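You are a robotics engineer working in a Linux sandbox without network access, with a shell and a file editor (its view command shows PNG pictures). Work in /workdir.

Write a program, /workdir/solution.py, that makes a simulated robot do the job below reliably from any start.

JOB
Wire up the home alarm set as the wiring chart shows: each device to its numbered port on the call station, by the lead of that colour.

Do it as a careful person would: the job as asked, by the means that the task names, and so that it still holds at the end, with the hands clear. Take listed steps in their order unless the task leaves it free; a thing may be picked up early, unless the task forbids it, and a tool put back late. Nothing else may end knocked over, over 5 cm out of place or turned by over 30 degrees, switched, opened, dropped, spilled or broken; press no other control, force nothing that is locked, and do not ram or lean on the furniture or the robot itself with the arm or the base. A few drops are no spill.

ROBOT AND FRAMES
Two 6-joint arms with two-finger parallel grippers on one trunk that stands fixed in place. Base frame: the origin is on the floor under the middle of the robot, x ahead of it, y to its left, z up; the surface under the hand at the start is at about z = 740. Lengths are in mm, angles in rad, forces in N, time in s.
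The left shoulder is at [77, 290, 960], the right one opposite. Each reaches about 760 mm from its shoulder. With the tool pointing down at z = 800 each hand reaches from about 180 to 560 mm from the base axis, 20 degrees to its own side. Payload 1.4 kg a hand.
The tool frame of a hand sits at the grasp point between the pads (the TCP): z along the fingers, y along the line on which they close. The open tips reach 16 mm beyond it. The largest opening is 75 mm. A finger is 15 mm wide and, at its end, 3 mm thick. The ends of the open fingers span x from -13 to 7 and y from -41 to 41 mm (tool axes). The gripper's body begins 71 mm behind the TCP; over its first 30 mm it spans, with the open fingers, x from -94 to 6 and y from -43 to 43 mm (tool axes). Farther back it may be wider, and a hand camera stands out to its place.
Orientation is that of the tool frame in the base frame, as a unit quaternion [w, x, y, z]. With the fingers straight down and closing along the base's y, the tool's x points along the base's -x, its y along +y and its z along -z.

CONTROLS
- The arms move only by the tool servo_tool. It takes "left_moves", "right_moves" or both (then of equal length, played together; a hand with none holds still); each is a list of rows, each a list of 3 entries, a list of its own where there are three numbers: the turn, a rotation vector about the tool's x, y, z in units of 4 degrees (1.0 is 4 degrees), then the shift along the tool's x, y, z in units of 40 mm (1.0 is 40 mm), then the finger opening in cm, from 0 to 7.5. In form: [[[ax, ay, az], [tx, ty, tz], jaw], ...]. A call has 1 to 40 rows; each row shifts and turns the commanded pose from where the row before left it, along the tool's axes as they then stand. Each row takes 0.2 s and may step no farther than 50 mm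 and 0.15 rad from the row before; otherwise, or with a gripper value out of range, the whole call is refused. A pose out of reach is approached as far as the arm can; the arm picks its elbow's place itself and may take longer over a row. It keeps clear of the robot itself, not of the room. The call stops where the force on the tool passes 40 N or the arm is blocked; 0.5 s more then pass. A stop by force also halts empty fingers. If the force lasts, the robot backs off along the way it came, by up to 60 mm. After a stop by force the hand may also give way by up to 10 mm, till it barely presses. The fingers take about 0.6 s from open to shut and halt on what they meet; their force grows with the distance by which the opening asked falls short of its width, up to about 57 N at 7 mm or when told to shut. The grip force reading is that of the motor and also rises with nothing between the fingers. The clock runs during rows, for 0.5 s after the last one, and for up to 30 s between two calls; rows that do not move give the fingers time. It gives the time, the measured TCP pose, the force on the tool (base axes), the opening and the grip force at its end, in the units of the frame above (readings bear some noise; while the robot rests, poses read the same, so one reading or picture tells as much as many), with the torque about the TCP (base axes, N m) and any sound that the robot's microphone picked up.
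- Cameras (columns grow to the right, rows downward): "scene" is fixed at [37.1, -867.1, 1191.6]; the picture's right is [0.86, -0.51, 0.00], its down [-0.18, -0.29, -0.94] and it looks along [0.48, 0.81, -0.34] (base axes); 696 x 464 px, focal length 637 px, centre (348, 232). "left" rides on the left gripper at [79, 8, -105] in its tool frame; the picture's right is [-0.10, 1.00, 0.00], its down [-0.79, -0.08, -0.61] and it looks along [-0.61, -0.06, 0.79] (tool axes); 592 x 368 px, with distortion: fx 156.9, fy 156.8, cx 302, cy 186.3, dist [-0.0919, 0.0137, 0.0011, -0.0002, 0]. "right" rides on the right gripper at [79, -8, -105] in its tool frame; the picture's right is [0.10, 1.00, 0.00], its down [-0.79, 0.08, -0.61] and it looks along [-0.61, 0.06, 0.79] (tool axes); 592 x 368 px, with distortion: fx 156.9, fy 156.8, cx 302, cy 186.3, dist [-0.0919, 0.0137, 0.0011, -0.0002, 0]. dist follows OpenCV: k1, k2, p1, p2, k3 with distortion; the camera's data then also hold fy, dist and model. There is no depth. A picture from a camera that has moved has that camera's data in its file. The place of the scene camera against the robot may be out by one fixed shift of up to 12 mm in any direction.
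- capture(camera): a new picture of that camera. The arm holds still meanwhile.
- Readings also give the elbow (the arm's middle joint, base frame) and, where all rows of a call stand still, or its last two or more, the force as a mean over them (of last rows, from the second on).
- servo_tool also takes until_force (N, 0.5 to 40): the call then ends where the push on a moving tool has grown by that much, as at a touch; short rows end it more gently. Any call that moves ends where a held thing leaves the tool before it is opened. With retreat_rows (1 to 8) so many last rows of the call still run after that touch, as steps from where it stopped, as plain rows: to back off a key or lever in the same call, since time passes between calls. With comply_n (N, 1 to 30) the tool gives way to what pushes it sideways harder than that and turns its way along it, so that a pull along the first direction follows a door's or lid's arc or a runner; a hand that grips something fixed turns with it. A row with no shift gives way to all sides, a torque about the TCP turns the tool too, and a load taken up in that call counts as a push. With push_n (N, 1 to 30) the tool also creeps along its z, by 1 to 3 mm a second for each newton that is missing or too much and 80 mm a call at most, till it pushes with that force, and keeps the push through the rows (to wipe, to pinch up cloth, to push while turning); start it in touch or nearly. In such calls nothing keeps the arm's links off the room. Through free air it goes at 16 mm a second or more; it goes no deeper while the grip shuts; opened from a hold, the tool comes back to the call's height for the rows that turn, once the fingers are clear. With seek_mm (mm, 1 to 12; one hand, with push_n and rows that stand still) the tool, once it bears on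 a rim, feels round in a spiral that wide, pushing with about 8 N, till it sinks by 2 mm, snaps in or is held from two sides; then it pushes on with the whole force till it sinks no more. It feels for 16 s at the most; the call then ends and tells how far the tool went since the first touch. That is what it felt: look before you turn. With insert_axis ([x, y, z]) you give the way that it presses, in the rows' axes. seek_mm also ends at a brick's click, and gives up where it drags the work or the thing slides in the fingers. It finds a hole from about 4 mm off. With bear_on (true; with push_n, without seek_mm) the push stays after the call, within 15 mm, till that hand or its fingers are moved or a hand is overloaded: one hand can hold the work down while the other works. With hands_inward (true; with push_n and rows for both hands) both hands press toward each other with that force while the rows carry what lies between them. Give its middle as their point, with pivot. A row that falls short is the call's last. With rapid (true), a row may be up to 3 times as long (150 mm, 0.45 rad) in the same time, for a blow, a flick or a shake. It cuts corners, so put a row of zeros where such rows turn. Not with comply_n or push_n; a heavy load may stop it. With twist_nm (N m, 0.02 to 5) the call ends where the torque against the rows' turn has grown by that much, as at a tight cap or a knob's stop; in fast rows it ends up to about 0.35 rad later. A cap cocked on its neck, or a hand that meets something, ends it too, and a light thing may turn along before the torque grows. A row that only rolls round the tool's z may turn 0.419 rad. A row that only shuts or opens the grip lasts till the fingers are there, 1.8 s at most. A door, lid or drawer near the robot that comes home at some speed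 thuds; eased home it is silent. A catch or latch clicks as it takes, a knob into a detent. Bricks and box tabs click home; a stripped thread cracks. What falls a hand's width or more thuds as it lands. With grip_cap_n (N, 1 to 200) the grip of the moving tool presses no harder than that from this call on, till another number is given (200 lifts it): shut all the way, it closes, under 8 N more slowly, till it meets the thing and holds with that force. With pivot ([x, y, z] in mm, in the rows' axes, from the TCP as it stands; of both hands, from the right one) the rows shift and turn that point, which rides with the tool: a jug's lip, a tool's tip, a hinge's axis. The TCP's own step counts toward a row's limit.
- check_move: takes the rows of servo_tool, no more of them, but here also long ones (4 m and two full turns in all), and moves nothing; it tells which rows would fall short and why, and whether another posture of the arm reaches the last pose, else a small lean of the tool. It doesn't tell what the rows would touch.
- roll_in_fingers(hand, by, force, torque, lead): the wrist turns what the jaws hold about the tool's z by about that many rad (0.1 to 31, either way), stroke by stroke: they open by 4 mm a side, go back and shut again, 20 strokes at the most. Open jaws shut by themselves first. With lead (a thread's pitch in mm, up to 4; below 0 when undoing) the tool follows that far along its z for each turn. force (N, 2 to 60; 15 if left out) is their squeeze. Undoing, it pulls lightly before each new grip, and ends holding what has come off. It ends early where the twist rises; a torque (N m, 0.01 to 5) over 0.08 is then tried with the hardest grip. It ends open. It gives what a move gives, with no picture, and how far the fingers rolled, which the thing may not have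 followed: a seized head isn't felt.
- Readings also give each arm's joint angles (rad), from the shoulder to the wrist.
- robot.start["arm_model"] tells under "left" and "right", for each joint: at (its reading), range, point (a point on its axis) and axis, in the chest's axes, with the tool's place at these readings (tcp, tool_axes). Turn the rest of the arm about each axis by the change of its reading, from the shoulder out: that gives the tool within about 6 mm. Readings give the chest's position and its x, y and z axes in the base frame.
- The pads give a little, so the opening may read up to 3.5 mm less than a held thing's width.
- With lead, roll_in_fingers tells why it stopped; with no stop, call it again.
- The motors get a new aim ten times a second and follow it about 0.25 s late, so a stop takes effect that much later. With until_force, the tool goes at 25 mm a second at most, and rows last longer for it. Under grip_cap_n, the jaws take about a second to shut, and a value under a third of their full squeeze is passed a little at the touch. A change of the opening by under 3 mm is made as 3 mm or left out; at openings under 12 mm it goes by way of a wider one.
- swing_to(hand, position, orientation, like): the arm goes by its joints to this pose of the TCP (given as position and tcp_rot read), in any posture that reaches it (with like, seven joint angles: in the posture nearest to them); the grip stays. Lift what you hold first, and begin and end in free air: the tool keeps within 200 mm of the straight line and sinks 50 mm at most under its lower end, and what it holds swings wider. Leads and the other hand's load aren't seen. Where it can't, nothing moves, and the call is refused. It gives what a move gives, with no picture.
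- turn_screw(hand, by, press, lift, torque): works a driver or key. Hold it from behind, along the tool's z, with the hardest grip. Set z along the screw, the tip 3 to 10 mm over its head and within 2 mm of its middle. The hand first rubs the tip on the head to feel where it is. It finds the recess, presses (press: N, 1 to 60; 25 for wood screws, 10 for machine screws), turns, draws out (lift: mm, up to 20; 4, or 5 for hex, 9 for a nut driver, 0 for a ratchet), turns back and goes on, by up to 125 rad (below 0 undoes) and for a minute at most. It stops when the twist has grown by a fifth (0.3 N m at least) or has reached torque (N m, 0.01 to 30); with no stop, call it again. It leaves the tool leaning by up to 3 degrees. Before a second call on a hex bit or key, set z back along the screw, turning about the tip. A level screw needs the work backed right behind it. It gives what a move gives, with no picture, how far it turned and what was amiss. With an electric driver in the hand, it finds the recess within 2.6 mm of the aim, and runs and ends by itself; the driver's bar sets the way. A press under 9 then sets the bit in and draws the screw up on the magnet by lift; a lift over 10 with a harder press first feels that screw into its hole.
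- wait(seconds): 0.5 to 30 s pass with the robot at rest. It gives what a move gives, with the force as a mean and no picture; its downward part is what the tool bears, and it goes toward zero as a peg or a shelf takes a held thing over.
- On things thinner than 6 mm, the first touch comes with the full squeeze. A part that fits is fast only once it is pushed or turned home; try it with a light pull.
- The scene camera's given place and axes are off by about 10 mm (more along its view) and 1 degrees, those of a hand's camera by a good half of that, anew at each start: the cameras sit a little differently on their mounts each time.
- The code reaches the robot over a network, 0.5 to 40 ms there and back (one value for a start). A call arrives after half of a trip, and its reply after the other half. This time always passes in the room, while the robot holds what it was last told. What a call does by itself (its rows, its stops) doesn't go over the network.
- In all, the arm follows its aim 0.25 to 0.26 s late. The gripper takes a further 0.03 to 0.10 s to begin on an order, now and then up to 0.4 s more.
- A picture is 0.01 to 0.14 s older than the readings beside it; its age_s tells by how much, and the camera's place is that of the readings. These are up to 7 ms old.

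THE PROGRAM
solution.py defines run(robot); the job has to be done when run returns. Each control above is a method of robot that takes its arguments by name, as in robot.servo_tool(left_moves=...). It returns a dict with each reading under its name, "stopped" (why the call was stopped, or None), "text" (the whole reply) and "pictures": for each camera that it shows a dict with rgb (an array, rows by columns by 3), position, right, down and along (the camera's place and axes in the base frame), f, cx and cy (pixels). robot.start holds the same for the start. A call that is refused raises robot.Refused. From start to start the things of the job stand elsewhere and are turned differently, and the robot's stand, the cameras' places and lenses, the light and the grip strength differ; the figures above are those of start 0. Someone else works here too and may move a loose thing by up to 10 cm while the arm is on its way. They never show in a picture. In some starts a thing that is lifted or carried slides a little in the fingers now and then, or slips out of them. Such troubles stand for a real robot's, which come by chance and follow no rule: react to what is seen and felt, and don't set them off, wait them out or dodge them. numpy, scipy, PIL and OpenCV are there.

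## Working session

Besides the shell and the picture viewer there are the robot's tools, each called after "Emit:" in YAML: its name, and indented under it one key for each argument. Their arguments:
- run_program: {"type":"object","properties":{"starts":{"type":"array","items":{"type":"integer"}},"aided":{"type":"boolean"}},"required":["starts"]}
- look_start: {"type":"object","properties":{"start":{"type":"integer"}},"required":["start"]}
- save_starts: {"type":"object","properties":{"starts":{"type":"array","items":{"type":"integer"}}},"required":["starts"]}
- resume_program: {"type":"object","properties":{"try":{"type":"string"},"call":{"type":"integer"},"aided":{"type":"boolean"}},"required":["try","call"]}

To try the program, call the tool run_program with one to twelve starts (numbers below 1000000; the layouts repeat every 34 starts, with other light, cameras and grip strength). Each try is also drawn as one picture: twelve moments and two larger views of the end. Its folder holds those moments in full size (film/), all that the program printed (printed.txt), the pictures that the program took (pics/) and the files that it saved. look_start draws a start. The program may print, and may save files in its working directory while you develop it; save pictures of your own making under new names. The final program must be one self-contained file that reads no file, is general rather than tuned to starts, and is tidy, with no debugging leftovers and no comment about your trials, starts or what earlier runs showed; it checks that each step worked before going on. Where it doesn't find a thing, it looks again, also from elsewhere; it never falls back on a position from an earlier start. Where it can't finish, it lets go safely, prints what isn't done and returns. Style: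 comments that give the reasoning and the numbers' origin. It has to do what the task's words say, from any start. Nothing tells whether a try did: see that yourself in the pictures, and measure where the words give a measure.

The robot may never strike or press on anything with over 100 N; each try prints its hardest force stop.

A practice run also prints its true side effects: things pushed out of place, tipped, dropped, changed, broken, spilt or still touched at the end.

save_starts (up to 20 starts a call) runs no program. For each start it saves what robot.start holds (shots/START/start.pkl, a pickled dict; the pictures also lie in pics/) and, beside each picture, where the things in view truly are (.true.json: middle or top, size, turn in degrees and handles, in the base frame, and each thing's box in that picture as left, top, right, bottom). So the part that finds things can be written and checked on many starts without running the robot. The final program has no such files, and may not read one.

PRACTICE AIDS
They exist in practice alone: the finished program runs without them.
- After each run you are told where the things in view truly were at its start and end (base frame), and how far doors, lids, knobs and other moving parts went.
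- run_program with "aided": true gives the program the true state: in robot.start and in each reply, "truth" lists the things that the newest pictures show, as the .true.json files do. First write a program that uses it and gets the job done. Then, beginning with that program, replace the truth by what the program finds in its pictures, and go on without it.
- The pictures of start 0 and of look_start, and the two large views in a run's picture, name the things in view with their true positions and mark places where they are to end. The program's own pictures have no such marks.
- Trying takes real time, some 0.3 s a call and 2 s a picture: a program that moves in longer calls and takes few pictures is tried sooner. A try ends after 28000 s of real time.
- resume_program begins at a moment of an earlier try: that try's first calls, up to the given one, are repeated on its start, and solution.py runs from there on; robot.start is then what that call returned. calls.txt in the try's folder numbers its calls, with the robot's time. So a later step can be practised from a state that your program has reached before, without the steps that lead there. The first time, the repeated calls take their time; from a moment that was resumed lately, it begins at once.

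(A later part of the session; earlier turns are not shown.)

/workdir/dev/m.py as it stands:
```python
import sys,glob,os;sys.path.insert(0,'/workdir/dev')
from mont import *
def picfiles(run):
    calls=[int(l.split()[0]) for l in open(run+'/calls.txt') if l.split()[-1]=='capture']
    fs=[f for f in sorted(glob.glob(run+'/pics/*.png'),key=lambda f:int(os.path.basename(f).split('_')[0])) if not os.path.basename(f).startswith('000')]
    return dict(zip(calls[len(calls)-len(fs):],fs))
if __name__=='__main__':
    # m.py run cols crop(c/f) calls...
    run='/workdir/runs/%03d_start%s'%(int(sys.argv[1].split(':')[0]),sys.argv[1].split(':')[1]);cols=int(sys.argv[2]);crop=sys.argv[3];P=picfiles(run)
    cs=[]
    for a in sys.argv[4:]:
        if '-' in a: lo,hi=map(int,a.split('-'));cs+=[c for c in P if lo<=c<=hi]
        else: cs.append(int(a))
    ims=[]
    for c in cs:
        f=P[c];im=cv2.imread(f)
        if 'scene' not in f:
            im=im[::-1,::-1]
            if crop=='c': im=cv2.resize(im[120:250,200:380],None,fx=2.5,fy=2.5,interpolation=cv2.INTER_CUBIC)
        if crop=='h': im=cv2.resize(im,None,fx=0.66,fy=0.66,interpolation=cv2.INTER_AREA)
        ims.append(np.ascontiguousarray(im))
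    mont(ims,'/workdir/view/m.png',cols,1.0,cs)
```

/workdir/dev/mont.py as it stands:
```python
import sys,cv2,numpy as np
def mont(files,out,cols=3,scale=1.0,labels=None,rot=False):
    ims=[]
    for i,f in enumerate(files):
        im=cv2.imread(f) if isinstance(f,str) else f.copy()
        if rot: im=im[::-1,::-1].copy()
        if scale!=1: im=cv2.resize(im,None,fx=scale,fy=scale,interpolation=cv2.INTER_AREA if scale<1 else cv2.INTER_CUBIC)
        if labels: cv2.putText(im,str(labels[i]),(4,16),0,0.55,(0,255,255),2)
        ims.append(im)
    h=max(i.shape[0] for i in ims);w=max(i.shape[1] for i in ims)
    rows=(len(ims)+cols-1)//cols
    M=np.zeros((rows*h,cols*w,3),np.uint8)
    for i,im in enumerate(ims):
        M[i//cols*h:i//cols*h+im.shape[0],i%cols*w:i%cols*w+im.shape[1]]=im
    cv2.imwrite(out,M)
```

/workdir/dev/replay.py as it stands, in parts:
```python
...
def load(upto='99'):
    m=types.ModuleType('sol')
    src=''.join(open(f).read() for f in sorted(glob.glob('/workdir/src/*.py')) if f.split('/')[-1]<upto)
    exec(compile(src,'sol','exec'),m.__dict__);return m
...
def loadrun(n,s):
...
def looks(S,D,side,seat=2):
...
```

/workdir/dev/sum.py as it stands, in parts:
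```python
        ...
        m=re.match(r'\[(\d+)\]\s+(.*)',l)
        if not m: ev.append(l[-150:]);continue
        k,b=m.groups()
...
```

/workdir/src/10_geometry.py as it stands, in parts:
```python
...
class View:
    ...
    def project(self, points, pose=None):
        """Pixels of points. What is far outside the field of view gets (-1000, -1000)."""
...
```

```bash
cd /workdir && python dev/sum.py 16
```

```text
2: 13:tow r S 59:tow r S 103:tow g S S S S 241:tow b 276:stop(blocked) S S (309 calls)
4: 13:tow r S 58:<the red plug is no longer where it was seen> 65:<the red plug is no longer where it was seen> 72:<the red plug is no longer where it was seen> 79:<the red plug is no longer where it was seen> 86:<the red plug is no longer where it was seen> 93:<the red plug is no longer where it was seen> 100:<the red plug is no longer where it was seen> 107:<the red plug is no longer where it was seen> 114:tow g 149:stop(blocked) 149:MISS 159:stop(blocked) S 166:tow g S 236:MISS S S 280:<the blue lead cannot be taken anywhere> 285:<the blue lead cannot be taken anywhere> 290:<the blue lead cannot be taken anywhere> 295:<the blue lead cannot be taken anywhere> 300:<the blue lead cannot be taken anywhere> 305:<the blue lead cannot be taken anywhere> 310:<the blue lead cannot be taken anywhere> 315:<the blue lead cannot be taken anywhere> 320:<the blue lead cannot be taken anywhere> 325:<the blue lead cannot be taken anywhere> 330:<the blue lead cannot be taken anywhere> 335:<the blue lead cannot be taken anywhere> 340:<the blue lead cannot be taken anywhere> 345:<the blue lead cannot be taken anywhere> 350:<the blue lead cannot be taken anywhere> 355:<the blue lead cannot be taken anywhere> (359 calls)
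8: 13:tow r 48:stop(blocked) S S 84:tow g 120:stop(blocked) S 125:gap2.6/0.84 S 163:tow y S S 236:tow b 271:stop(blocked) S S (304 calls)
10: 33:stop(blocked) S 42:<the red plug is no longer where it was seen> 49:<the red plug is no longer where it was seen> 56:<the red plug is no longer where it was seen> 63:<the red plug is no longer where it was seen> 70:<the red plug is no longer where it was seen> 77:<the red plug is no longer where it was seen> 84:<the red plug is no longer where it was seen> 91:<the red plug is no longer where it was seen> 98:tow g 133:MISS 143:stop(blocked) S 169:MISS 178:MISS S 204:tow y 240:MISS 249:MISS S S 295:tow b S 337:<the blue lead cannot be taken anywhere> 342:<the blue lead cannot be taken anywhere> 347:<the blue lead cannot be taken anywhere> 352:<the blue lead cannot be taken anywhere> 357:<the blue lead cannot be taken anywhere> 362:<the blue lead cannot be taken anywhere> 367:<the blue lead cannot be taken anywhere> 372:<the blue lead cannot be taken anywhere> (376 calls)
19: S S 67:tow g 76:<the left hand has no clear way to [-161.  327.   48.]> 83:tow g 92:<the left hand has no clear way to [-161.  327.   48.]> 99:tow g 134:stop(blocked) S 141:tow g 151:<the left hand did not get to its place (None)>   File "solution.py", line 1001, in connect     held, tried = self.fetch(colour), True                   ~~~~~~~~~~^^^^^^^^   File "solution.py", line 987, in fetch     self.tow(colour, plugs[0], views)     ~~~~~~~~^^^^^^^^^^^^^^^^^^^^^^^^^   File "solution.py", line 884, in tow     hand.travel((goal + [25, 0, 30], end), (goal + 5 * UP, end), step=12)     ~~~~~~~~~~~^^^^^^^^^^^^^^^^^^^^^^^^^^^^^^^^^^^^^^^^^^^^^^^^^^^^^^^^^^   File "solution.py", line 489, in travel     return self.move(*way, *beyond, jaw=jaw, step=step)            ~~~~~~~~~^^^^^^^^^^^^^^^^^^^^^^^^^^^^^^^^^^^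   File "solution.py", line 477, in move     raise Trouble(f"the {self.side} hand did not get to its place ({self.reply['stopped']})") <run_path>.Trouble: the left hand did not get to its place (None)  During handling of the above exception, another exception occurred:  Traceback (most recent call last):   File "solution.py", line 1056, in run     _run(Proxy(robot))     ~~~~^^^^^^^^^^^^^^   File "solution.py", line 1022, in run     fitter.connect(colour, socket)     ~~~~~~~~~~~~~~^^^^^^^^^^^^^^^^   File "solution.py", line 1011, in connect     self.let_go()     ~~~~~~~~~~~^^   File "solution.py", line 975, in let_go     hand.move((np.r_[x, position[1:]], tool), (np.array([x - 10, position[1], 24]), tool), step=12, touching=True)     ~~~~~~~~~^^^^^^^^^^^^^^^^^^^^^^^^^^^^^^^^^^^^^^^^^^^^^^^^^^^^^^^^^^^^^^^^^^^^^^^^^^^^^^^^^^^^^^^^^^^^^^^^^^^^^   File "solution.py", line 477, in move     raise Trouble(f"the {self.side} hand did not get to its place ({self.reply['stopped']})") <run_path>.Trouble: the left hand did not get to its place (None)  (153 calls)
21: 13:tow r S S 92:<the green lead cannot be taken anywhere> 105:<the green lead cannot be taken anywhere> 118:<the green lead cannot be taken anywhere> 131:<the green lead cannot be taken anywhere> 144:<the green lead cannot be taken anywhere> 157:<the green lead cannot be taken anywhere> 170:<the green lead cannot be taken anywhere> 185:<the green lead cannot be taken anywhere> 198:<the green lead cannot be taken anywhere> 213:<the green lead cannot be taken anywhere> 226:<the green lead cannot be taken anywhere> 241:<the green lead cannot be taken anywhere> 256:<the green lead cannot be taken anywhere> 271:<the green lead cannot be taken anywhere> 284:<the green lead cannot be taken anywhere> 299:<the green lead cannot be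 taken anywhere> S S 369:tow b 404:stop(blocked) S S (437 calls)
ctl mean [-0.1 -0.1  0.1] sd [1.5 1.5 1.7] max [5.3 4.8 5.5]
```

```bash
cd /workdir && sed -i 's/if not m: ev.append(l\[-150:\]);continue/if not m: ev+=[l[-150:]] if "Error" in l or "Trouble:" in l else [];continue/; s/    print(d.split(.start.)\[1\]+.:.,\*ev)/    seen={};ev=[e for e in ev if "<" not in e or seen.setdefault(e.split(":",1)[1],[]).append(1) or len(seen[e.split(":",1)[1]])<3];print(d.split("start")[1]+":",*ev)/' dev/sum.py; grep -A2 "^\[5[68]\]" runs/016_start4/dbg.txt | head -5; grep "^\[4[02]\]" runs/016_start10/dbg.txt; grep -v "tip" runs/016_start19/dbg.txt | sed -n '18,50p' | cut -c1-200; python dev/m.py 16:4 4 h 56 58 279 && cp view/m.png view/m0.png; python dev/m.py 16:10 4 h 40 42 336 && cp view/m.png view/m1.png; python dev/m.py 16:19 4 h 67 69 75 99 107 111 141 143 149 ; python - <<'E'
import cv2,numpy as np
I=[cv2.imread('/workdir/view/'+f) for f in ('m0.png','m1.png','m.png')]
cv2.imwrite('/workdir/view/m.png',np.vstack(I))
E
```

```text
[56] survey red 1 [(array([-51., 328.]), 38, 0.83, 38)]
[58] hover 0 [(array([13.3,  7.8]), 1, 0.83)]
[58] TROUBLE the red plug is no longer where it was seen
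[63] survey red 1 [(array([-47., 332.]), 40, 0.91, 38)]
[65] hover 3 [(array([-13. ,  -9.8]), 175, 0.63)]
[40] survey red 1 [(array([-49., 265.]), 53, 1.02, 38)]
[42] hover 0 [(array([ -5. , -11.7]), -174, 0.7)]
[42] TROUBLE the red plug is no longer where it was seen
[67] survey green 2 [(array([180., 306.]), 38, 0.78, 38)]
[67] tow green 33 42 0 [ 37.8 306.   18. ] [-186.4  327.    18. ]
[69] cord 1.01 [ 0.2 -0.   0. ]
[74] closed 0.8 [ 2.7 -3.2 17.5] [-2.2  0.4  0. ]
[76] TROUBLE the left hand has no clear way to [-161.  327.   48.]
[83] survey green 2 [(array([180., 305.]), 39, 0.83, 38)]
[83] tow green 33 42 0 [ 36.7 307.1  18. ] [-186.   326.7   18. ]
[85] cord 0.97 [0.4 0.  0. ]
[90] closed 0.8 [-1.9 -5.3 16.9] [2.3 1.9 1.6]
[92] TROUBLE the left hand has no clear way to [-161.  327.   48.]
[99] survey green 2 [(array([178., 306.]), 35, 0.73, 38)]
[99] tow green 27 42 0 [ 59.8 326.8  18. ] [-160.2  338.3   18. ]
[101] cord 1.0 [0.  0.4 0. ]
[106] closed 0.0 [ 0.   0.7 18.1] [ 1.  -0.8  0. ]
[114] survey green 1 [(array([-56., 307.]), 28, 0.91, 38), (array([-29., 290.]), 42, 0.91, 38)]
[116] hover 4 [(array([1.7, 2.1]), 3, 0.73)]
[121] closed 10.1 [-3.2 -0.1 17.3] [ 2.8 -0.3 -0.4]
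[122] held [ 15.6  -0.  -11.2] -0.14
[134]   ! servo_tool stopped in row 13 (left hand): the arm was blocked; the commanded pose is now the measured one | heard: snap stops so far: 1
[134] pushed 22 [15.1  1.7  0.9] [-0.7 -1.   1.9] True
[135] relaxed [14.3  1.1  0.3] [-0.3  0.2 -0.8]
[139] gap door [ 0.3  1.2 -1. ] 0.81 5
[141] survey green 1 [(array([-12., 284.]), 78, 0.92, 38)]
[141] tow green 17 42 20 [-68.7 248.6  18. ] [-121.5  366.4   18. ]
[143] cord 0.74 [-1.1 -1.3  0. ]
[148] closed 2.3 [-2.3  3.4 17.3] [ 3.  -0.1  0.2]
[151] TROUBLE the left hand did not get to its place (None)
[153] Traceback (most recent call last):
  File "solution.py", line 1001, in connect
    held, tried = self.fetch(colour), True
                  ~~~~~~~~~~^^^^^^^^
  File "solution.py", line 987, in fetch
    self.tow(colour, plugs[0], views)Traceback (most recent call last):
  File "/workdir/dev/m.py", line 16, in <module>
    f=P[c];im=cv2.imread(f)
      ~^^^
KeyError: 279
Traceback (most recent call last):
  File "/workdir/dev/m.py", line 16, in <module>
    f=P[c];im=cv2.imread(f)
      ~^^^
KeyError: 336
Traceback (most recent call last):
  File "/workdir/dev/m.py", line 16, in <module>
    f=P[c];im=cv2.imread(f)
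      ~^^^
KeyError: 111
Traceback (most recent call last):
  File "<stdin>", line 3, in <module>
ValueError: all the input array dimensions except for the concatenation axis must match exactly, but along dimension 1, the array at index 0 has size 1950 and the array at index 1 has size 1184
```

View /workdir/view/m.png

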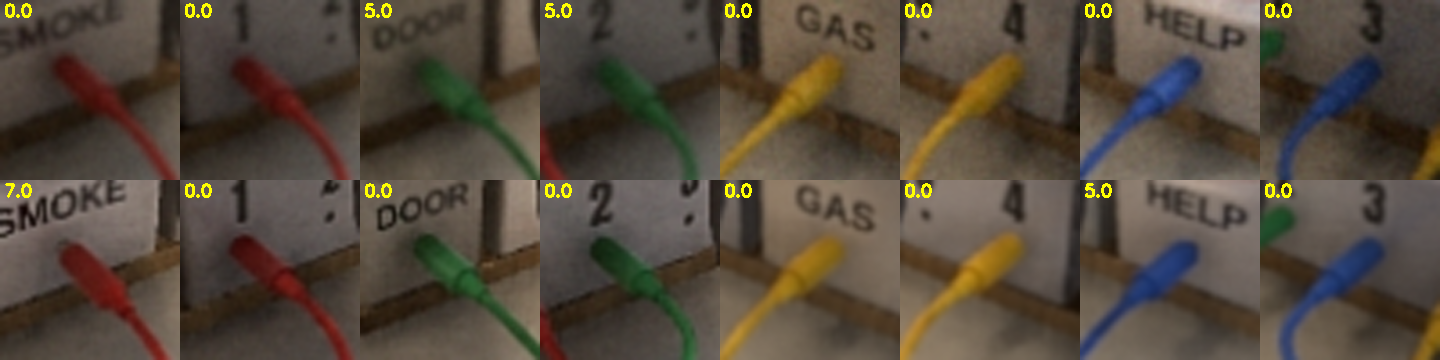

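```bash
cd /workdir && cat > dev/m.py <<'E'
import sys,glob,os;sys.path.insert(0,'/workdir/dev')
from mont import *
def picfiles(run):
    calls=[int(l.split()[0]) for l in open(run+'/calls.txt') if l.split()[-1]=='capture']
    fs=[f for f in sorted(glob.glob(run+'/pics/*.png'),key=lambda f:int(os.path.basename(f).split('_')[0])) if not os.path.basename(f).startswith('000')]
    return dict(zip(calls[len(calls)-len(fs):],fs))
if __name__=='__main__':
    # m.py cols f|h|c run:start calls... [run:start calls...]
    cols=int(sys.argv[1]);crop=sys.argv[2];cs=[]
    if os.path.exists('/workdir/view/m.png'):os.remove('/workdir/view/m.png')
    for a in sys.argv[3:]:
        if ':' in a: s=a.split(':')[1];P=picfiles('/workdir/runs/%03d_start%s'%(int(a.split(':')[0]),s))
        elif '-' in a: lo,hi=map(int,a.split('-'));cs+=[(s,c,P[c]) for c in P if lo<=c<=hi]
        else: c=max(c for c in P if c<=int(a));cs.append((s,c,P[c]))
    ims=[]
    for s,c,f in cs:
        im=cv2.imread(f)
        if 'scene' not in f:
            im=im[::-1,::-1]
            if crop=='c': im=cv2.resize(im[140:250,225:355],None,fx=2.3,fy=2.3,interpolation=cv2.INTER_CUBIC)
        if crop=='h': im=cv2.resize(im[60:,40:-40],None,fx=0.7,fy=0.7,interpolation=cv2.INTER_AREA)
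        ims.append(np.ascontiguousarray(im))
    mont(ims,'/workdir/view/m.png',cols,1.0,[f'{s}:{c}' for s,c,f in cs])
E
python dev/m.py 4 h 16:4 56 58 65 279 16:10 40 42 334 16:21 91 16:19 67 69 75 99 107 114 141 149
```

```text
(no output)
```

View /workdir/view/m.png

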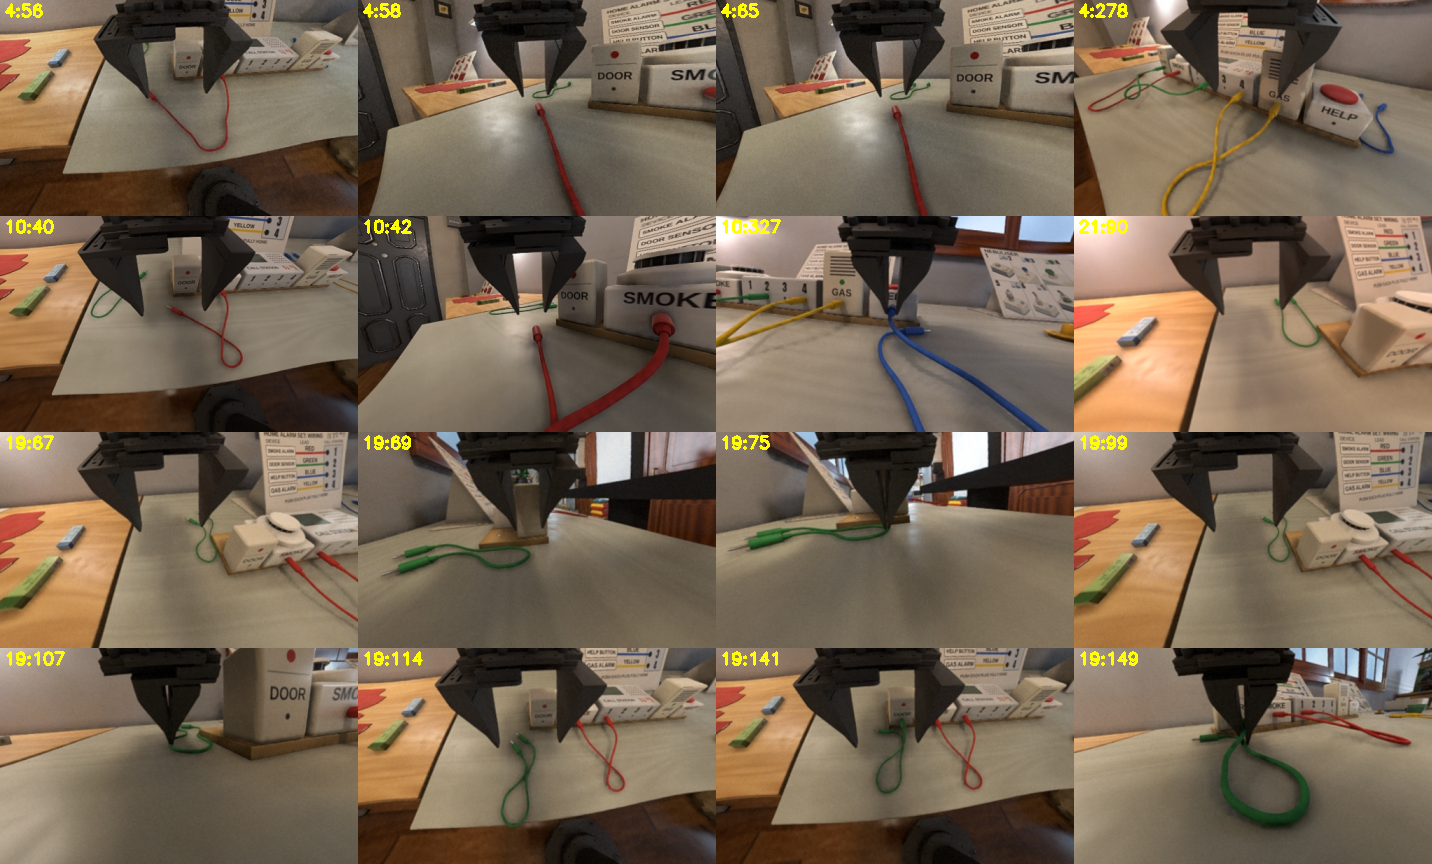

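```bash
cd /workdir && f(){ awk -v a=$2 -v b=$3 '{k=substr($1,2)+0} k>=a&&k<=b' runs/016_start$1/dbg.txt | sed 's/the commanded pose is now the measured one//' | awk '/tip/{$1="";printf "%s", $0; next}{print}' | sed 's/ tip//g; s/  */ /g'| cut -c1-420; }; f 4 135 160; f 4 222 246; f 10 119 186;  f 10 226 258
cat > dev/t_box.py <<'E'
import sys;sys.path.insert(0,'dev')
from replay import *
from mont import mont
S=load('45');ims=[]
BX=eval(sys.argv[1])
for n,s,side,num in ((16,19,'left',67),(16,19,'left',69),(16,4,'right',278),(13,2,'right',30)):
    D=loadrun(n,s)
    for H,v in looks(S,D,side):
        if v.e['num']==num:break
    im=cv2.resize(np.uint8(v.rgb)[...,::-1],None,fx=4,fy=4,interpolation=cv2.INTER_CUBIC)
    for x0,x1,y0,y1,h in BX:
        C=np.array([[x,y,z] for x in(x0,x1) for y in(y0,y1) for z in(13*(h>13),h)],float)
        for i in range(8):
            for j in range(i):
                if bin(i^j).count('1')==1:
                    P=v.project(np.linspace(C[i],C[j],12));P=P[P[:,0]>-900]
                    if len(P)>1:cv2.polylines(im,[np.int32(P*4+1.5)],False,(255,255,0),1)
    c=np.int32(v.project(np.array([40,230*H.sign,40]))*4);x=np.clip(c[0]-300,0,None);y=np.clip(c[1]-220,0,None)
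    ims.append(im[y:y+440,x:x+600][::-1,::-1].copy())
mont(ims,'view/m.png',2)
E
python dev/t_box.py "[(0,40,208,267,95),(0,70,-260,-190,61),(0,45,-176,-101,122),(-5,115,-270,270,13),(0,95,100,200,67)]"
```

```text
[137] closed 10.3 [-1.6 0.2 17.5] [ 3.9 -1.3 0.4]
[138] held [ 14.3 -0. -11.4] -0.16
 [-25.3 -3.2 -1.3] 10.3 ctl [0. 0.7 0.4] [-12.6 -0.8 3.3] 10.3 ctl [-0.5 -0.6 -0.5] [-8.5 0.4 0.9] 10.3 ctl [0.4 1. 0.3] [-2.6 0.3 1.7] [ 2.5 -0.6 -0.5] [-5.9 -1.5 1.8][149] ! servo_tool stopped in row 12 (left hand): the arm was blocked; | stops so far: 1
 [ 5. -0.5 0.7] [-1.2 -1.3 -0.1][149] MISS
 [-14.1 3.8 -2.1] 10.3 ctl [ 0.8 -1. 0.2] [-6.2 -0. 3.9] 10.3 ctl [0.6 0.4 0.5] [-1.8 -0.8 5.3] [ 1.3 0.8 -0.5] [-5.4 0.5 1.5] [10.6 2.9 4.4] [-11.5 0.3 -0.2][159] ! servo_tool stopped in row 13 (left hand): the arm was blocked; | heard: snap stops so far: 2
[159] pushed 22 [16.1 2.2 1.4] [-1.4 -1.9 1.8] True
[160] relaxed [14.7 1.6 -0.2] [ 0.3 -0.8 0.6]
[224] closed 10.3 [-1.6 -0.2 16.9] [1. 0.4 0.7]
[225] held [ 13.4 0. -11.4] -0.08
 [-25.4 -0.8 -6.6] 10.3 ctl [-2.4 -0.8 -2.5] [-15.8 -0.3 -0.5] 10.3 ctl [-2.4 -1.7 -3.5] [-9.6 -1.4 -1.2] 10.3 ctl [-0.4 -0.4 -1.9] [-3.5 -0.5 -0.4] [ 0.3 -1.5 -3.7] [-5.3 -1.6 2.9] [ 3.3 -1.8 -1.8] [-15.3 -2. 2.2][236] MISS
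 [-15.5 -3.6 -3.5] 10.3 ctl [ 0.8 -0.3 -0.5] [-6.8 1.9 3.6] 10.6 ctl [ 0.6 -1.1 -0.4] [-2.4 -0.4 4.1] [0.7 1. 1.3] [-5.3 -2.5 2. ] [10.6 0.5 2.2] [-10.5 0.5 -1.4][246] ! servo_tool None | heard: snap stops so far: 2
[246] pushed 22 [19.6 0.1 3.1] [-28.9 -1.7 6.8] True
[121] closed 10.3 [-6.4 -1.5 17.4] [ 1.4 1.4 -0.4]
[122] held [ 19.8 -0. -11. ] 0.13
 [-25.7 2.6 -3.8] 10.6 ctl [ 1.8 -0.4 0.9] [-11.6 0.5 3.1] 10.6 ctl [0.5 1.8 1.2] [-7.7 0.9 2.5] 10.6 ctl [-1.3 0.3 -1.5] [-4.9 0.3 -0.3] [ 0.2 -1. -2.8] [-5.6 -1.5 2. ] [ 3.7 -1.3 -0.4] [-15.5 -0.4 0.6][133] MISS
 [-16.4 0.5 -3.1] 10.6 ctl [ 2.2 -1.9 2.8] [-3.9 -0.6 7.4] 10.6 ctl [-0.3 1.3 -1.8] [-3.4 0.2 2.2] [ 1.8 -0.9 0.2] [-4.2 0.9 1. ] [7.9 0.2 4.2] [-12.8 0.3 -0.6][143] ! servo_tool stopped in row 13 (left hand): the arm was blocked; | heard: snap stops so far: 2
[143] pushed 22 [16. 0. 1.] [-1. -0.7 0.2] True
[144] relaxed [14.7 -0.1 -0.2] [1.2 0.1 0.1]
[148] gap door [ 1.4 1.2 -1. ] 0.9 6
[150] survey green 1 [(array([-62., 386.]), 37, 1.01, 38)]
[152] hover 0 [(array([1.9, 6.6]), 0, 0.79)]
[157] closed 10.3 [-8.1 -0.6 18.1] [ 3.3 0.9 -0.5]
[158] held [ 19.8 -0. -12. ] 0.12
 [-24.5 1.3 -1.9] 10.3 ctl [-1. -0.4 -0.7] [-14.9 -0.6 1.8] 10.3 ctl [0.3 0.4 0.8] [-7.6 0.2 2.2] 10.3 ctl [-0. 0.5 -1.3] [-3.1 0.5 0.2] [ 2.7 0.9 -0.7] [-4.9 2. 1. ] [5.7 1.8 1.3] [-13.1 1.7 -0.3][169] MISS
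 [-14.3 4. -5.3] 10.3 ctl [0.9 0.7 0.5] [-7.6 -1.5 4.8] 10.3 ctl [-0.4 -0.8 2.1] [-3.4 -1.6 6.9] [1.6 0.5 1.6] [-4.9 2. 1.1] [4.7 1. 3.5] [-14.9 0.3 2.1][178] MISS
 [-14.1 5. -2.2] 10.3 ctl [ 2.6 -1.1 4.2] [-4.5 -2.4 4.2] 10.3 ctl [-0.8 -0.5 -0.5] [-4.7 -1.8 -1.5] [ 3.5 0.8 -2.3] [-4.5 1.8 1. ]
[228] closed 10.3 [-0.5 1.6 18.6] [ 0.8 -1. 0.4]
[229] held [ 13.8 -0. -11.7] 0.22
 [-31.3 -2.3 -6. ] 10.3 ctl [-1.8 0.9 -0. ] [-16. 1.6 2.4] 10.3 ctl [-5.3 -3.4 -5.5] [-12.9 -4.2 -3.8] 10.3 ctl [-4.2 -2.4 -3.1] [-7.5 -2.1 -1.6] [-0.7 -2.7 -3.8] [-4.1 -1.6 1.6] [ 3.7 -6.2 -0.2] [-12.6 -1.3 0. ][240] MISS
 [-15.1 -3.6 -3.5] 10.3 ctl [ 0.8 -2. -1.3] [-6.9 0.4 2.8] 10.3 ctl [-0.6 -0.2 -0.1] [-3.4 0.6 5.1] [-0.1 -0.1 1.9] [-6.2 -3. 2.8] [ 3.6 -3.2 4.3] [-17. -3.4 3.9][249] MISS
 [-14.5 -3.4 -2.5] 10.6 ctl [ 1.4 -1. 3.6] [-6.1 1.7 3.7] 10.6 ctl [-1.3 -0.4 -0.7] [-4. -0.6 -1. ] [ 1.2 -0.2 -1.4] [-8.7 -3.2 4.8] [11.3 -3.3 3.7] [-10.7 -1.4 -2.8]
```

View /workdir/view/m.png

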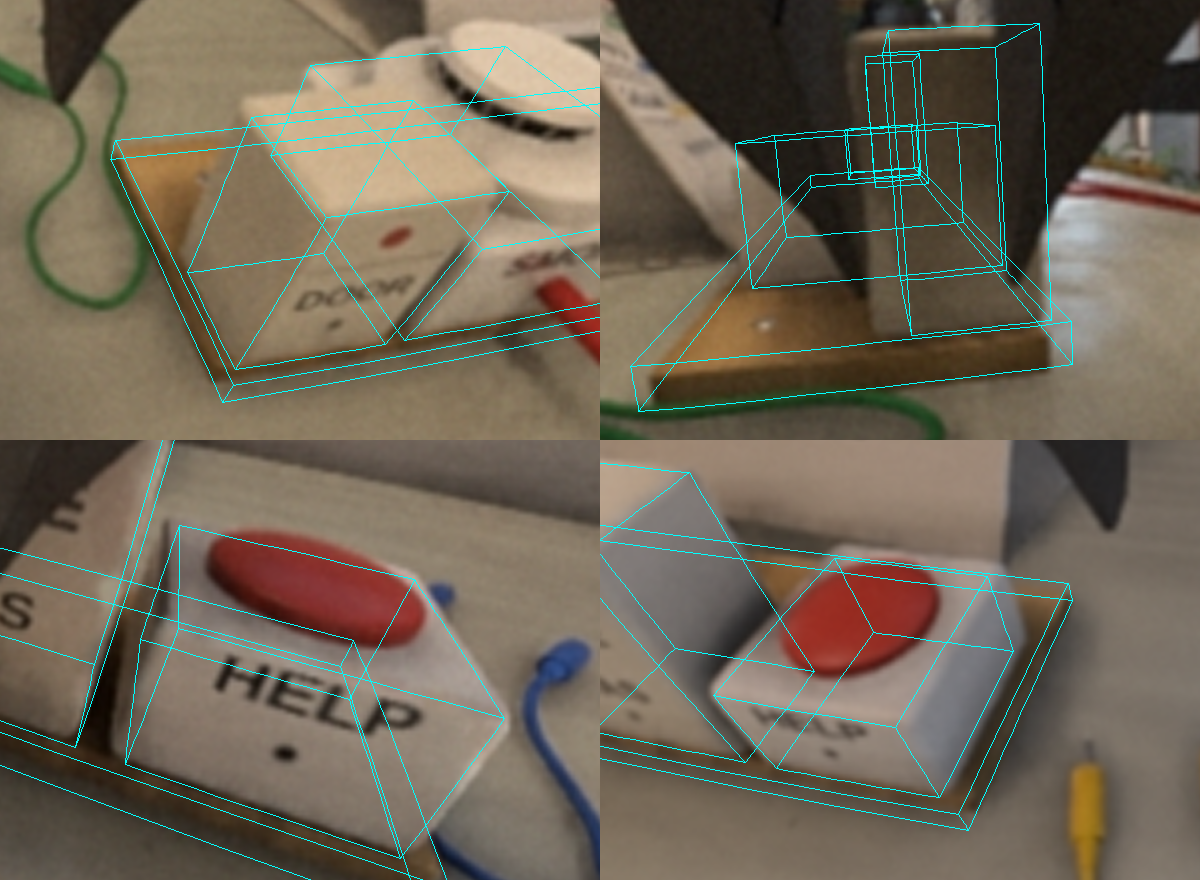

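```bash
cd /workdir; ls; wc -l src/*.py; cat src/10_geometry.py src/20_board.py
```

```text
build.py
dev
exp
pics
runs
shots
solution.py
src
start0
view
  115 src/10_geometry.py
  124 src/20_board.py
   31 src/25_room.py
  250 src/30_hand.py
  184 src/40_leads.py
  320 src/50_job.py
 1024 total
import cv2
import numpy as np
from PIL import Image, ImageDraw, ImageFont
from scipy.optimize import least_squares
from scipy.spatial.transform import Rotation
from scipy.special import ndtr

UP = np.array([0.0, 0.0, 1.0])


# ------------------------------------------------------------------ geometry

def rot(vector):
    return cv2.Rodrigues(np.asarray(vector, float))[0]


def rot_vector(matrix):
    return Rotation.from_matrix(matrix).as_rotvec()


def ahead(heading):
    """The level unit vector of a heading (degrees from x toward y)."""
    return np.array([np.cos(np.radians(heading)), np.sin(np.radians(heading)), 0.0])


def wrap(degrees):
    return (degrees + 180.0) % 360.0 - 180.0


def tool_axes(heading, tilt):
    """Fingers down, then raised by `tilt` degrees toward the heading. They close
    across the heading, and the camera is behind them."""
    return rot(UP * np.radians(heading)) @ rot([0, -np.radians(tilt), 0]) @ np.diag([-1.0, 1.0, -1.0])


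def between(start, end, step=25.0, turn=0.09):
    """Poses along the straight way from one pose to another, without the first."""
    (p0, r0), (p1, r1) = start, end
    swing = rot_vector(r0.T @ r1)
    n = int(max(np.linalg.norm(p1 - p0) / step, np.linalg.norm(swing) / turn)) + 1
    return [(p0 + (p1 - p0) * k / n, r0 @ rot(swing * k / n)) for k in range(1, n + 1)]


class View:
    """A hand camera's picture and where the camera stood, in the board's frame."""

    def __init__(self, picture, pose):
        self.rgb = picture["rgb"].astype(np.float32)
        self.focal = np.array([picture["f"], picture.get("fy", picture["f"])])
        self.centre = np.array([picture["cx"], picture["cy"]])
        self.dist = np.array(picture.get("dist", np.zeros(5)), float)
        self.pose = pose
        self.marks = []
        self.tints = {}

    def project(self, points, pose=None):
        """Pixels of points. What is far outside the field of view gets (-1000, -1000)."""
        position, axes = pose or self.pose
        local = (points - position) @ axes
        depth = np.maximum(local[..., 2], 1e-3)
        x, y = local[..., 0] / depth, local[..., 1] / depth
        k1, k2, p1, p2, k3 = self.dist
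        r = np.minimum(x * x + y * y, 9.0)
        gain = 1 + r * (k1 + r * (k2 + r * k3))
        pixels = np.stack([x * gain + 2 * p1 * x * y + p2 * (r + 2 * x * x),
                           y * gain + 2 * p2 * x * y + p1 * (r + 2 * y * y)], -1)
        return np.where(r[..., None] < 9.0, pixels * self.focal + self.centre, -1000.0)

    def shows(self, pixels, margin=4):
        size = np.array(self.rgb.shape[1::-1])
        return np.all((pixels > margin) & (pixels < size - 1 - margin), -1)

    def sample(self, image, points, pose=None):
        """An image's values at a two-dimensional grid of points."""
        pixels = self.project(points, pose).astype(np.float32)
        return cv2.remap(image, pixels[..., 0], pixels[..., 1], cv2.INTER_CUBIC)


class Chain:
    """One arm's six joints, from the model that the robot gives at the start."""
    JOINTS = [0, 1, 3, 4, 5, 6]  # the third of the seven readings is a dummy

    def __init__(self, start, side):
        model = start["arm_model"][side]
        chest, axes = np.array(start["chest position"]), np.array(start["chest axes"])
        self.at = np.array(model["at"])[self.JOINTS]
        self.low, self.high = np.array(model["range"])[self.JOINTS].T
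        self.points = np.array(model["point"])[self.JOINTS] @ axes + chest
        self.axes = np.array(model["axis"])[self.JOINTS] @ axes
        self.axes /= np.linalg.norm(self.axes, axis=1)[:, None]
        self.tcp = np.array(model["tcp"]) @ axes + chest
        self.tool = Rotation.from_matrix((np.array(model["tool_axes"]) @ axes).T).as_matrix()

    def forward(self, q):
        """The tool's position and axes, and each joint's axis and point."""
        turn, shift, axes, points = np.eye(3), np.zeros(3), [], []
        for axis, point, angle in zip(self.axes, self.points, q - self.at):
            axes.append(turn @ axis)
            points.append(turn @ point + shift)
            turn = turn @ rot(axis * angle)
            shift = points[-1] - turn @ point
        return turn @ self.tcp + shift, turn @ self.tool, np.array(axes), np.array(points)

    def inverse(self, pose, q):
        """Joint angles near q for a pose, and whether they reach it (damped Newton steps;
        200 mm, about the hand's length, weighs turns against shifts)."""
        for _ in range(25):
            position, tool, axes, points = self.forward(q)
            miss = np.r_[pose[0] - position, 200 * rot_vector(pose[1] @ tool.T)]
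            if np.abs(miss).max() < 0.02:
                break
            jacobian = np.vstack([np.cross(axes, position - points).T, 200 * axes.T])
            step = np.linalg.solve(jacobian.T @ jacobian + 50 * np.eye(6), jacobian.T @ miss)
            q = np.clip(q + step / max(1.0, np.abs(step).max() / 0.5), self.low, self.high)
        return q, np.abs(miss).max() < 0.5


# ------------------------------------------------------------------ the board

# The board's frame: the origin is on the table below the middle of the call
# station's front, x points into the sockets, y to the left and z up. The sizes
# below are those of the alarm set, measured from pictures taken all round it.
SOCKET_Z = 34.0
SOCKETS = {"door": 238.0, "smoke": 150.0, "port 1": 66.0, "port 2": 22.0,
           "port 3": -22.0, "port 4": -66.0, "gas": -137.8, "help": -224.6}

# Marks on the fronts, which lie in one plane: text ("" for a dot), y, z, width, height.
NAMES = [("DOOR", 238.3, 52.3, 40.5, 9.7), ("SMOKE", 150.9, 52.3, 59.3, 11.6),
         ("1", 66.6, 54.3, 5.1, 17.1), ("2", 22.2, 54.6, 9.1, 17.4),
         ("3", -21.4, 54.7, 8.9, 17.3), ("4", -65.3, 54.5, 10.9, 20.2),
         ("GAS", -137.2, 52.2, 34.9, 11.8), ("HELP", -224.5, 51.7, 44.6, 11.2)]
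LAMPS = [("", 238.2, 80.6, 8.6, 8.6), ("", -137.9, 69.2, 8.6, 8.6)]
MARKS = NAMES + LAMPS + [("", y, SOCKET_Z, 4.8, 4.8) for y in SOCKETS.values()]


def draw_mark(text, width, height):
    """A mark's ink at 1 mm a pixel, with 4 mm of blank around it."""
    if text:
        sheet = Image.new("L", (600, 200))
        ImageDraw.Draw(sheet).text((20, 20), text, 255, ImageFont.load_default(100), stroke_width=3)
    else:
        sheet = Image.new("L", (102, 102))
        ImageDraw.Draw(sheet).ellipse((1, 1, 100, 100), 255)
    ink = np.array(sheet.crop(sheet.getbbox()), np.float32) / 255
    rows, columns = ink.shape
    ink = cv2.copyMakeBorder(ink, 50, 50, 50, 50, cv2.BORDER_CONSTANT)
    ink = cv2.GaussianBlur(ink, (0, 0), sigmaX=0.4 * columns / width, sigmaY=0.4 * rows / height)
    half_w, half_h = int(width / 2 + 4), int(height / 2 + 4)
    y, x = np.mgrid[-half_h:half_h + 1, -half_w:half_w + 1].astype(np.float32)
    return cv2.remap(ink, (x / width + 0.5) * columns + 49.5, (y / height + 0.5) * rows + 49.5,
                     cv2.INTER_LINEAR)


INK = [draw_mark(text, width, height) for text, _, _, width, height in MARKS]


def front_grid(y, z, half_w, half_h, step=1.0):
    """Points on the plane of the fronts, laid out as one sees them standing before it."""
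    down, right = np.mgrid[-half_h:half_h + 1, -half_w:half_w + 1] * step
    return np.stack([np.zeros_like(right), y - right, z - down], -1)


def match_marks(view, radius):
    """[(point, pixel)] for each mark that shows within `radius` mm of where it should."""
    gray, faintest = view.rgb.mean(2), view.rgb.min(2)
    found = []
    for (text, y, z, _, _), ink in zip(MARKS, INK):
        point = np.array([0.0, y, z])
        pixels = view.project(point + np.array([[0, 0, 0], [0, 1, 0], [0, 0, 1]]))
        if view.pose[0][0] > -30 or not view.shows(pixels, 8).all():
            continue
        grain = 1 / np.linalg.norm(pixels[1:] - pixels[0], axis=1)  # mm a pixel
        if grain.max() > (4.5 if text else 3.0):
            continue
        rows, columns = ink.shape
        grid = front_grid(y, z, columns // 2 + radius, rows // 2 + radius)
        blurred = cv2.GaussianBlur(ink, (0, 0), sigmaX=0.9 * grain[0], sigmaY=0.9 * grain[1])
        score = cv2.matchTemplate(-view.sample(gray, grid), blurred, cv2.TM_CCOEFF_NORMED)
        i, j = np.unravel_index(score.argmax(), score.shape)
        if score[i, j] < 0.7 or min(i, j) == 0 or max(i, j) == 2 * radius:
            continue
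        # A finger, plug or cord in front of the mark has to cross its blank rim.
        patch = view.sample(faintest, grid[i:i + rows, j:j + columns])
        rim = np.r_[patch[0], patch[-1], patch[:, 0], patch[:, -1]]
        if rim.min() < 0.62 * np.median(rim) or np.median(rim) < 0.2 * np.percentile(faintest, 80):
            continue
        peak = [0.5 * (a - c) / (a - 2 * b + c) for a, b, c in (score[i, j - 1:j + 2], score[i - 1:i + 2, j])]
        found.append((point, view.project(point + [0, radius - j - peak[0], radius - i - peak[1]])))
    return found


def search_board(view):
    """Where the eight names show, as [(point, pixel)], when the board may be 150 mm and
    15 degrees from where the view's pose has it. The picture is laid on trial planes,
    and the row of names is slid, stretched and slanted over each."""
    gray = cv2.GaussianBlur(view.rgb.mean(2), (0, 0), 0.5)
    inks = [cv2.GaussianBlur(ink, (0, 0), 2.0)[::2, ::2] for ink in INK[:len(NAMES)]]
    places = np.array([name[1:3] for name in NAMES]) - [0, 54]
    grid = front_grid(0, 54, 240, 55, 2.0)
    best, pixels = 0.0, None
    for depth in range(-120, 121, 40):
        for yaw in np.radians(np.arange(-15, 16, 6)):
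            plane = grid @ rot(UP * yaw).T + [depth, 0, 0]
            flat = -view.sample(gray, plane)
            scores = []
            for ink in inks:
                i, j = ink.shape[0] // 2, ink.shape[1] // 2
                padded = cv2.copyMakeBorder(flat, i, i, j, j, cv2.BORDER_REPLICATE)
                scores.append(cv2.matchTemplate(padded, ink, cv2.TM_CCOEFF_NORMED))
            loose = [cv2.dilate(np.maximum(s, 0) ** 2, np.ones((3, 5))) for s in scores]
            for scale in np.arange(0.93, 1.08, 0.02):
                for slant in np.radians(np.arange(-8, 8.1, 1.0)):
                    at = np.rint([[20 - 0.5 * scale * (z + y * slant), 135 - 0.5 * scale * y]
                                  for y, z in places]).astype(int)
                    total = sum(s[i:i + 70, j:j + 210] for s, (i, j) in zip(loose, at))
                    if total.max() > best:
                        best, pixels = total.max(), []
                        for s, (i, j) in zip(scores, at + np.unravel_index(total.argmax(), total.shape)):
                            near = s[i - 1:i + 2, j - 2:j + 3]
                            a, b = np.unravel_index(near.argmax(), near.shape)
                            pixels.append(view.project(plane[i + a - 1, j + b - 2]) if near.max() > 0.55 else None)
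    return [(np.array([0.0, name[1], name[2]]), pixel)
            for name, pixel in zip(NAMES, pixels or []) if pixel is not None]


def find_tip(view, pixel, radius):
    """The end of the dark finger near a pixel, if plain table lies behind it.
    The camera is upside down, so the fingers point to the picture's top."""
    left, top = np.rint(pixel).astype(int) - radius
    patch = view.rgb[top:top + 2 * radius + 12, left:left + 2 * radius + 1].max(2)
    patch = cv2.resize(patch, None, fx=4, fy=4, interpolation=cv2.INTER_CUBIC)
    dark, light = np.percentile(patch[-24:], 5), np.median(patch[:24])
    if light < 1.7 * dark:
        return None
    _, labels, stats, _ = cv2.connectedComponentsWithStats(np.uint8(patch < (dark + light) / 2))
    rows, columns = np.nonzero(labels == 1 + stats[1:, cv2.CC_STAT_AREA].argmax())
    if rows.min() < 6 or rows.max() < len(patch) - 1:
        return None
    return np.array([left + (columns[rows <= rows.min() + 4].mean() + 0.5) / 4 - 0.5, top + rows.min() / 4 - 0.5])
```

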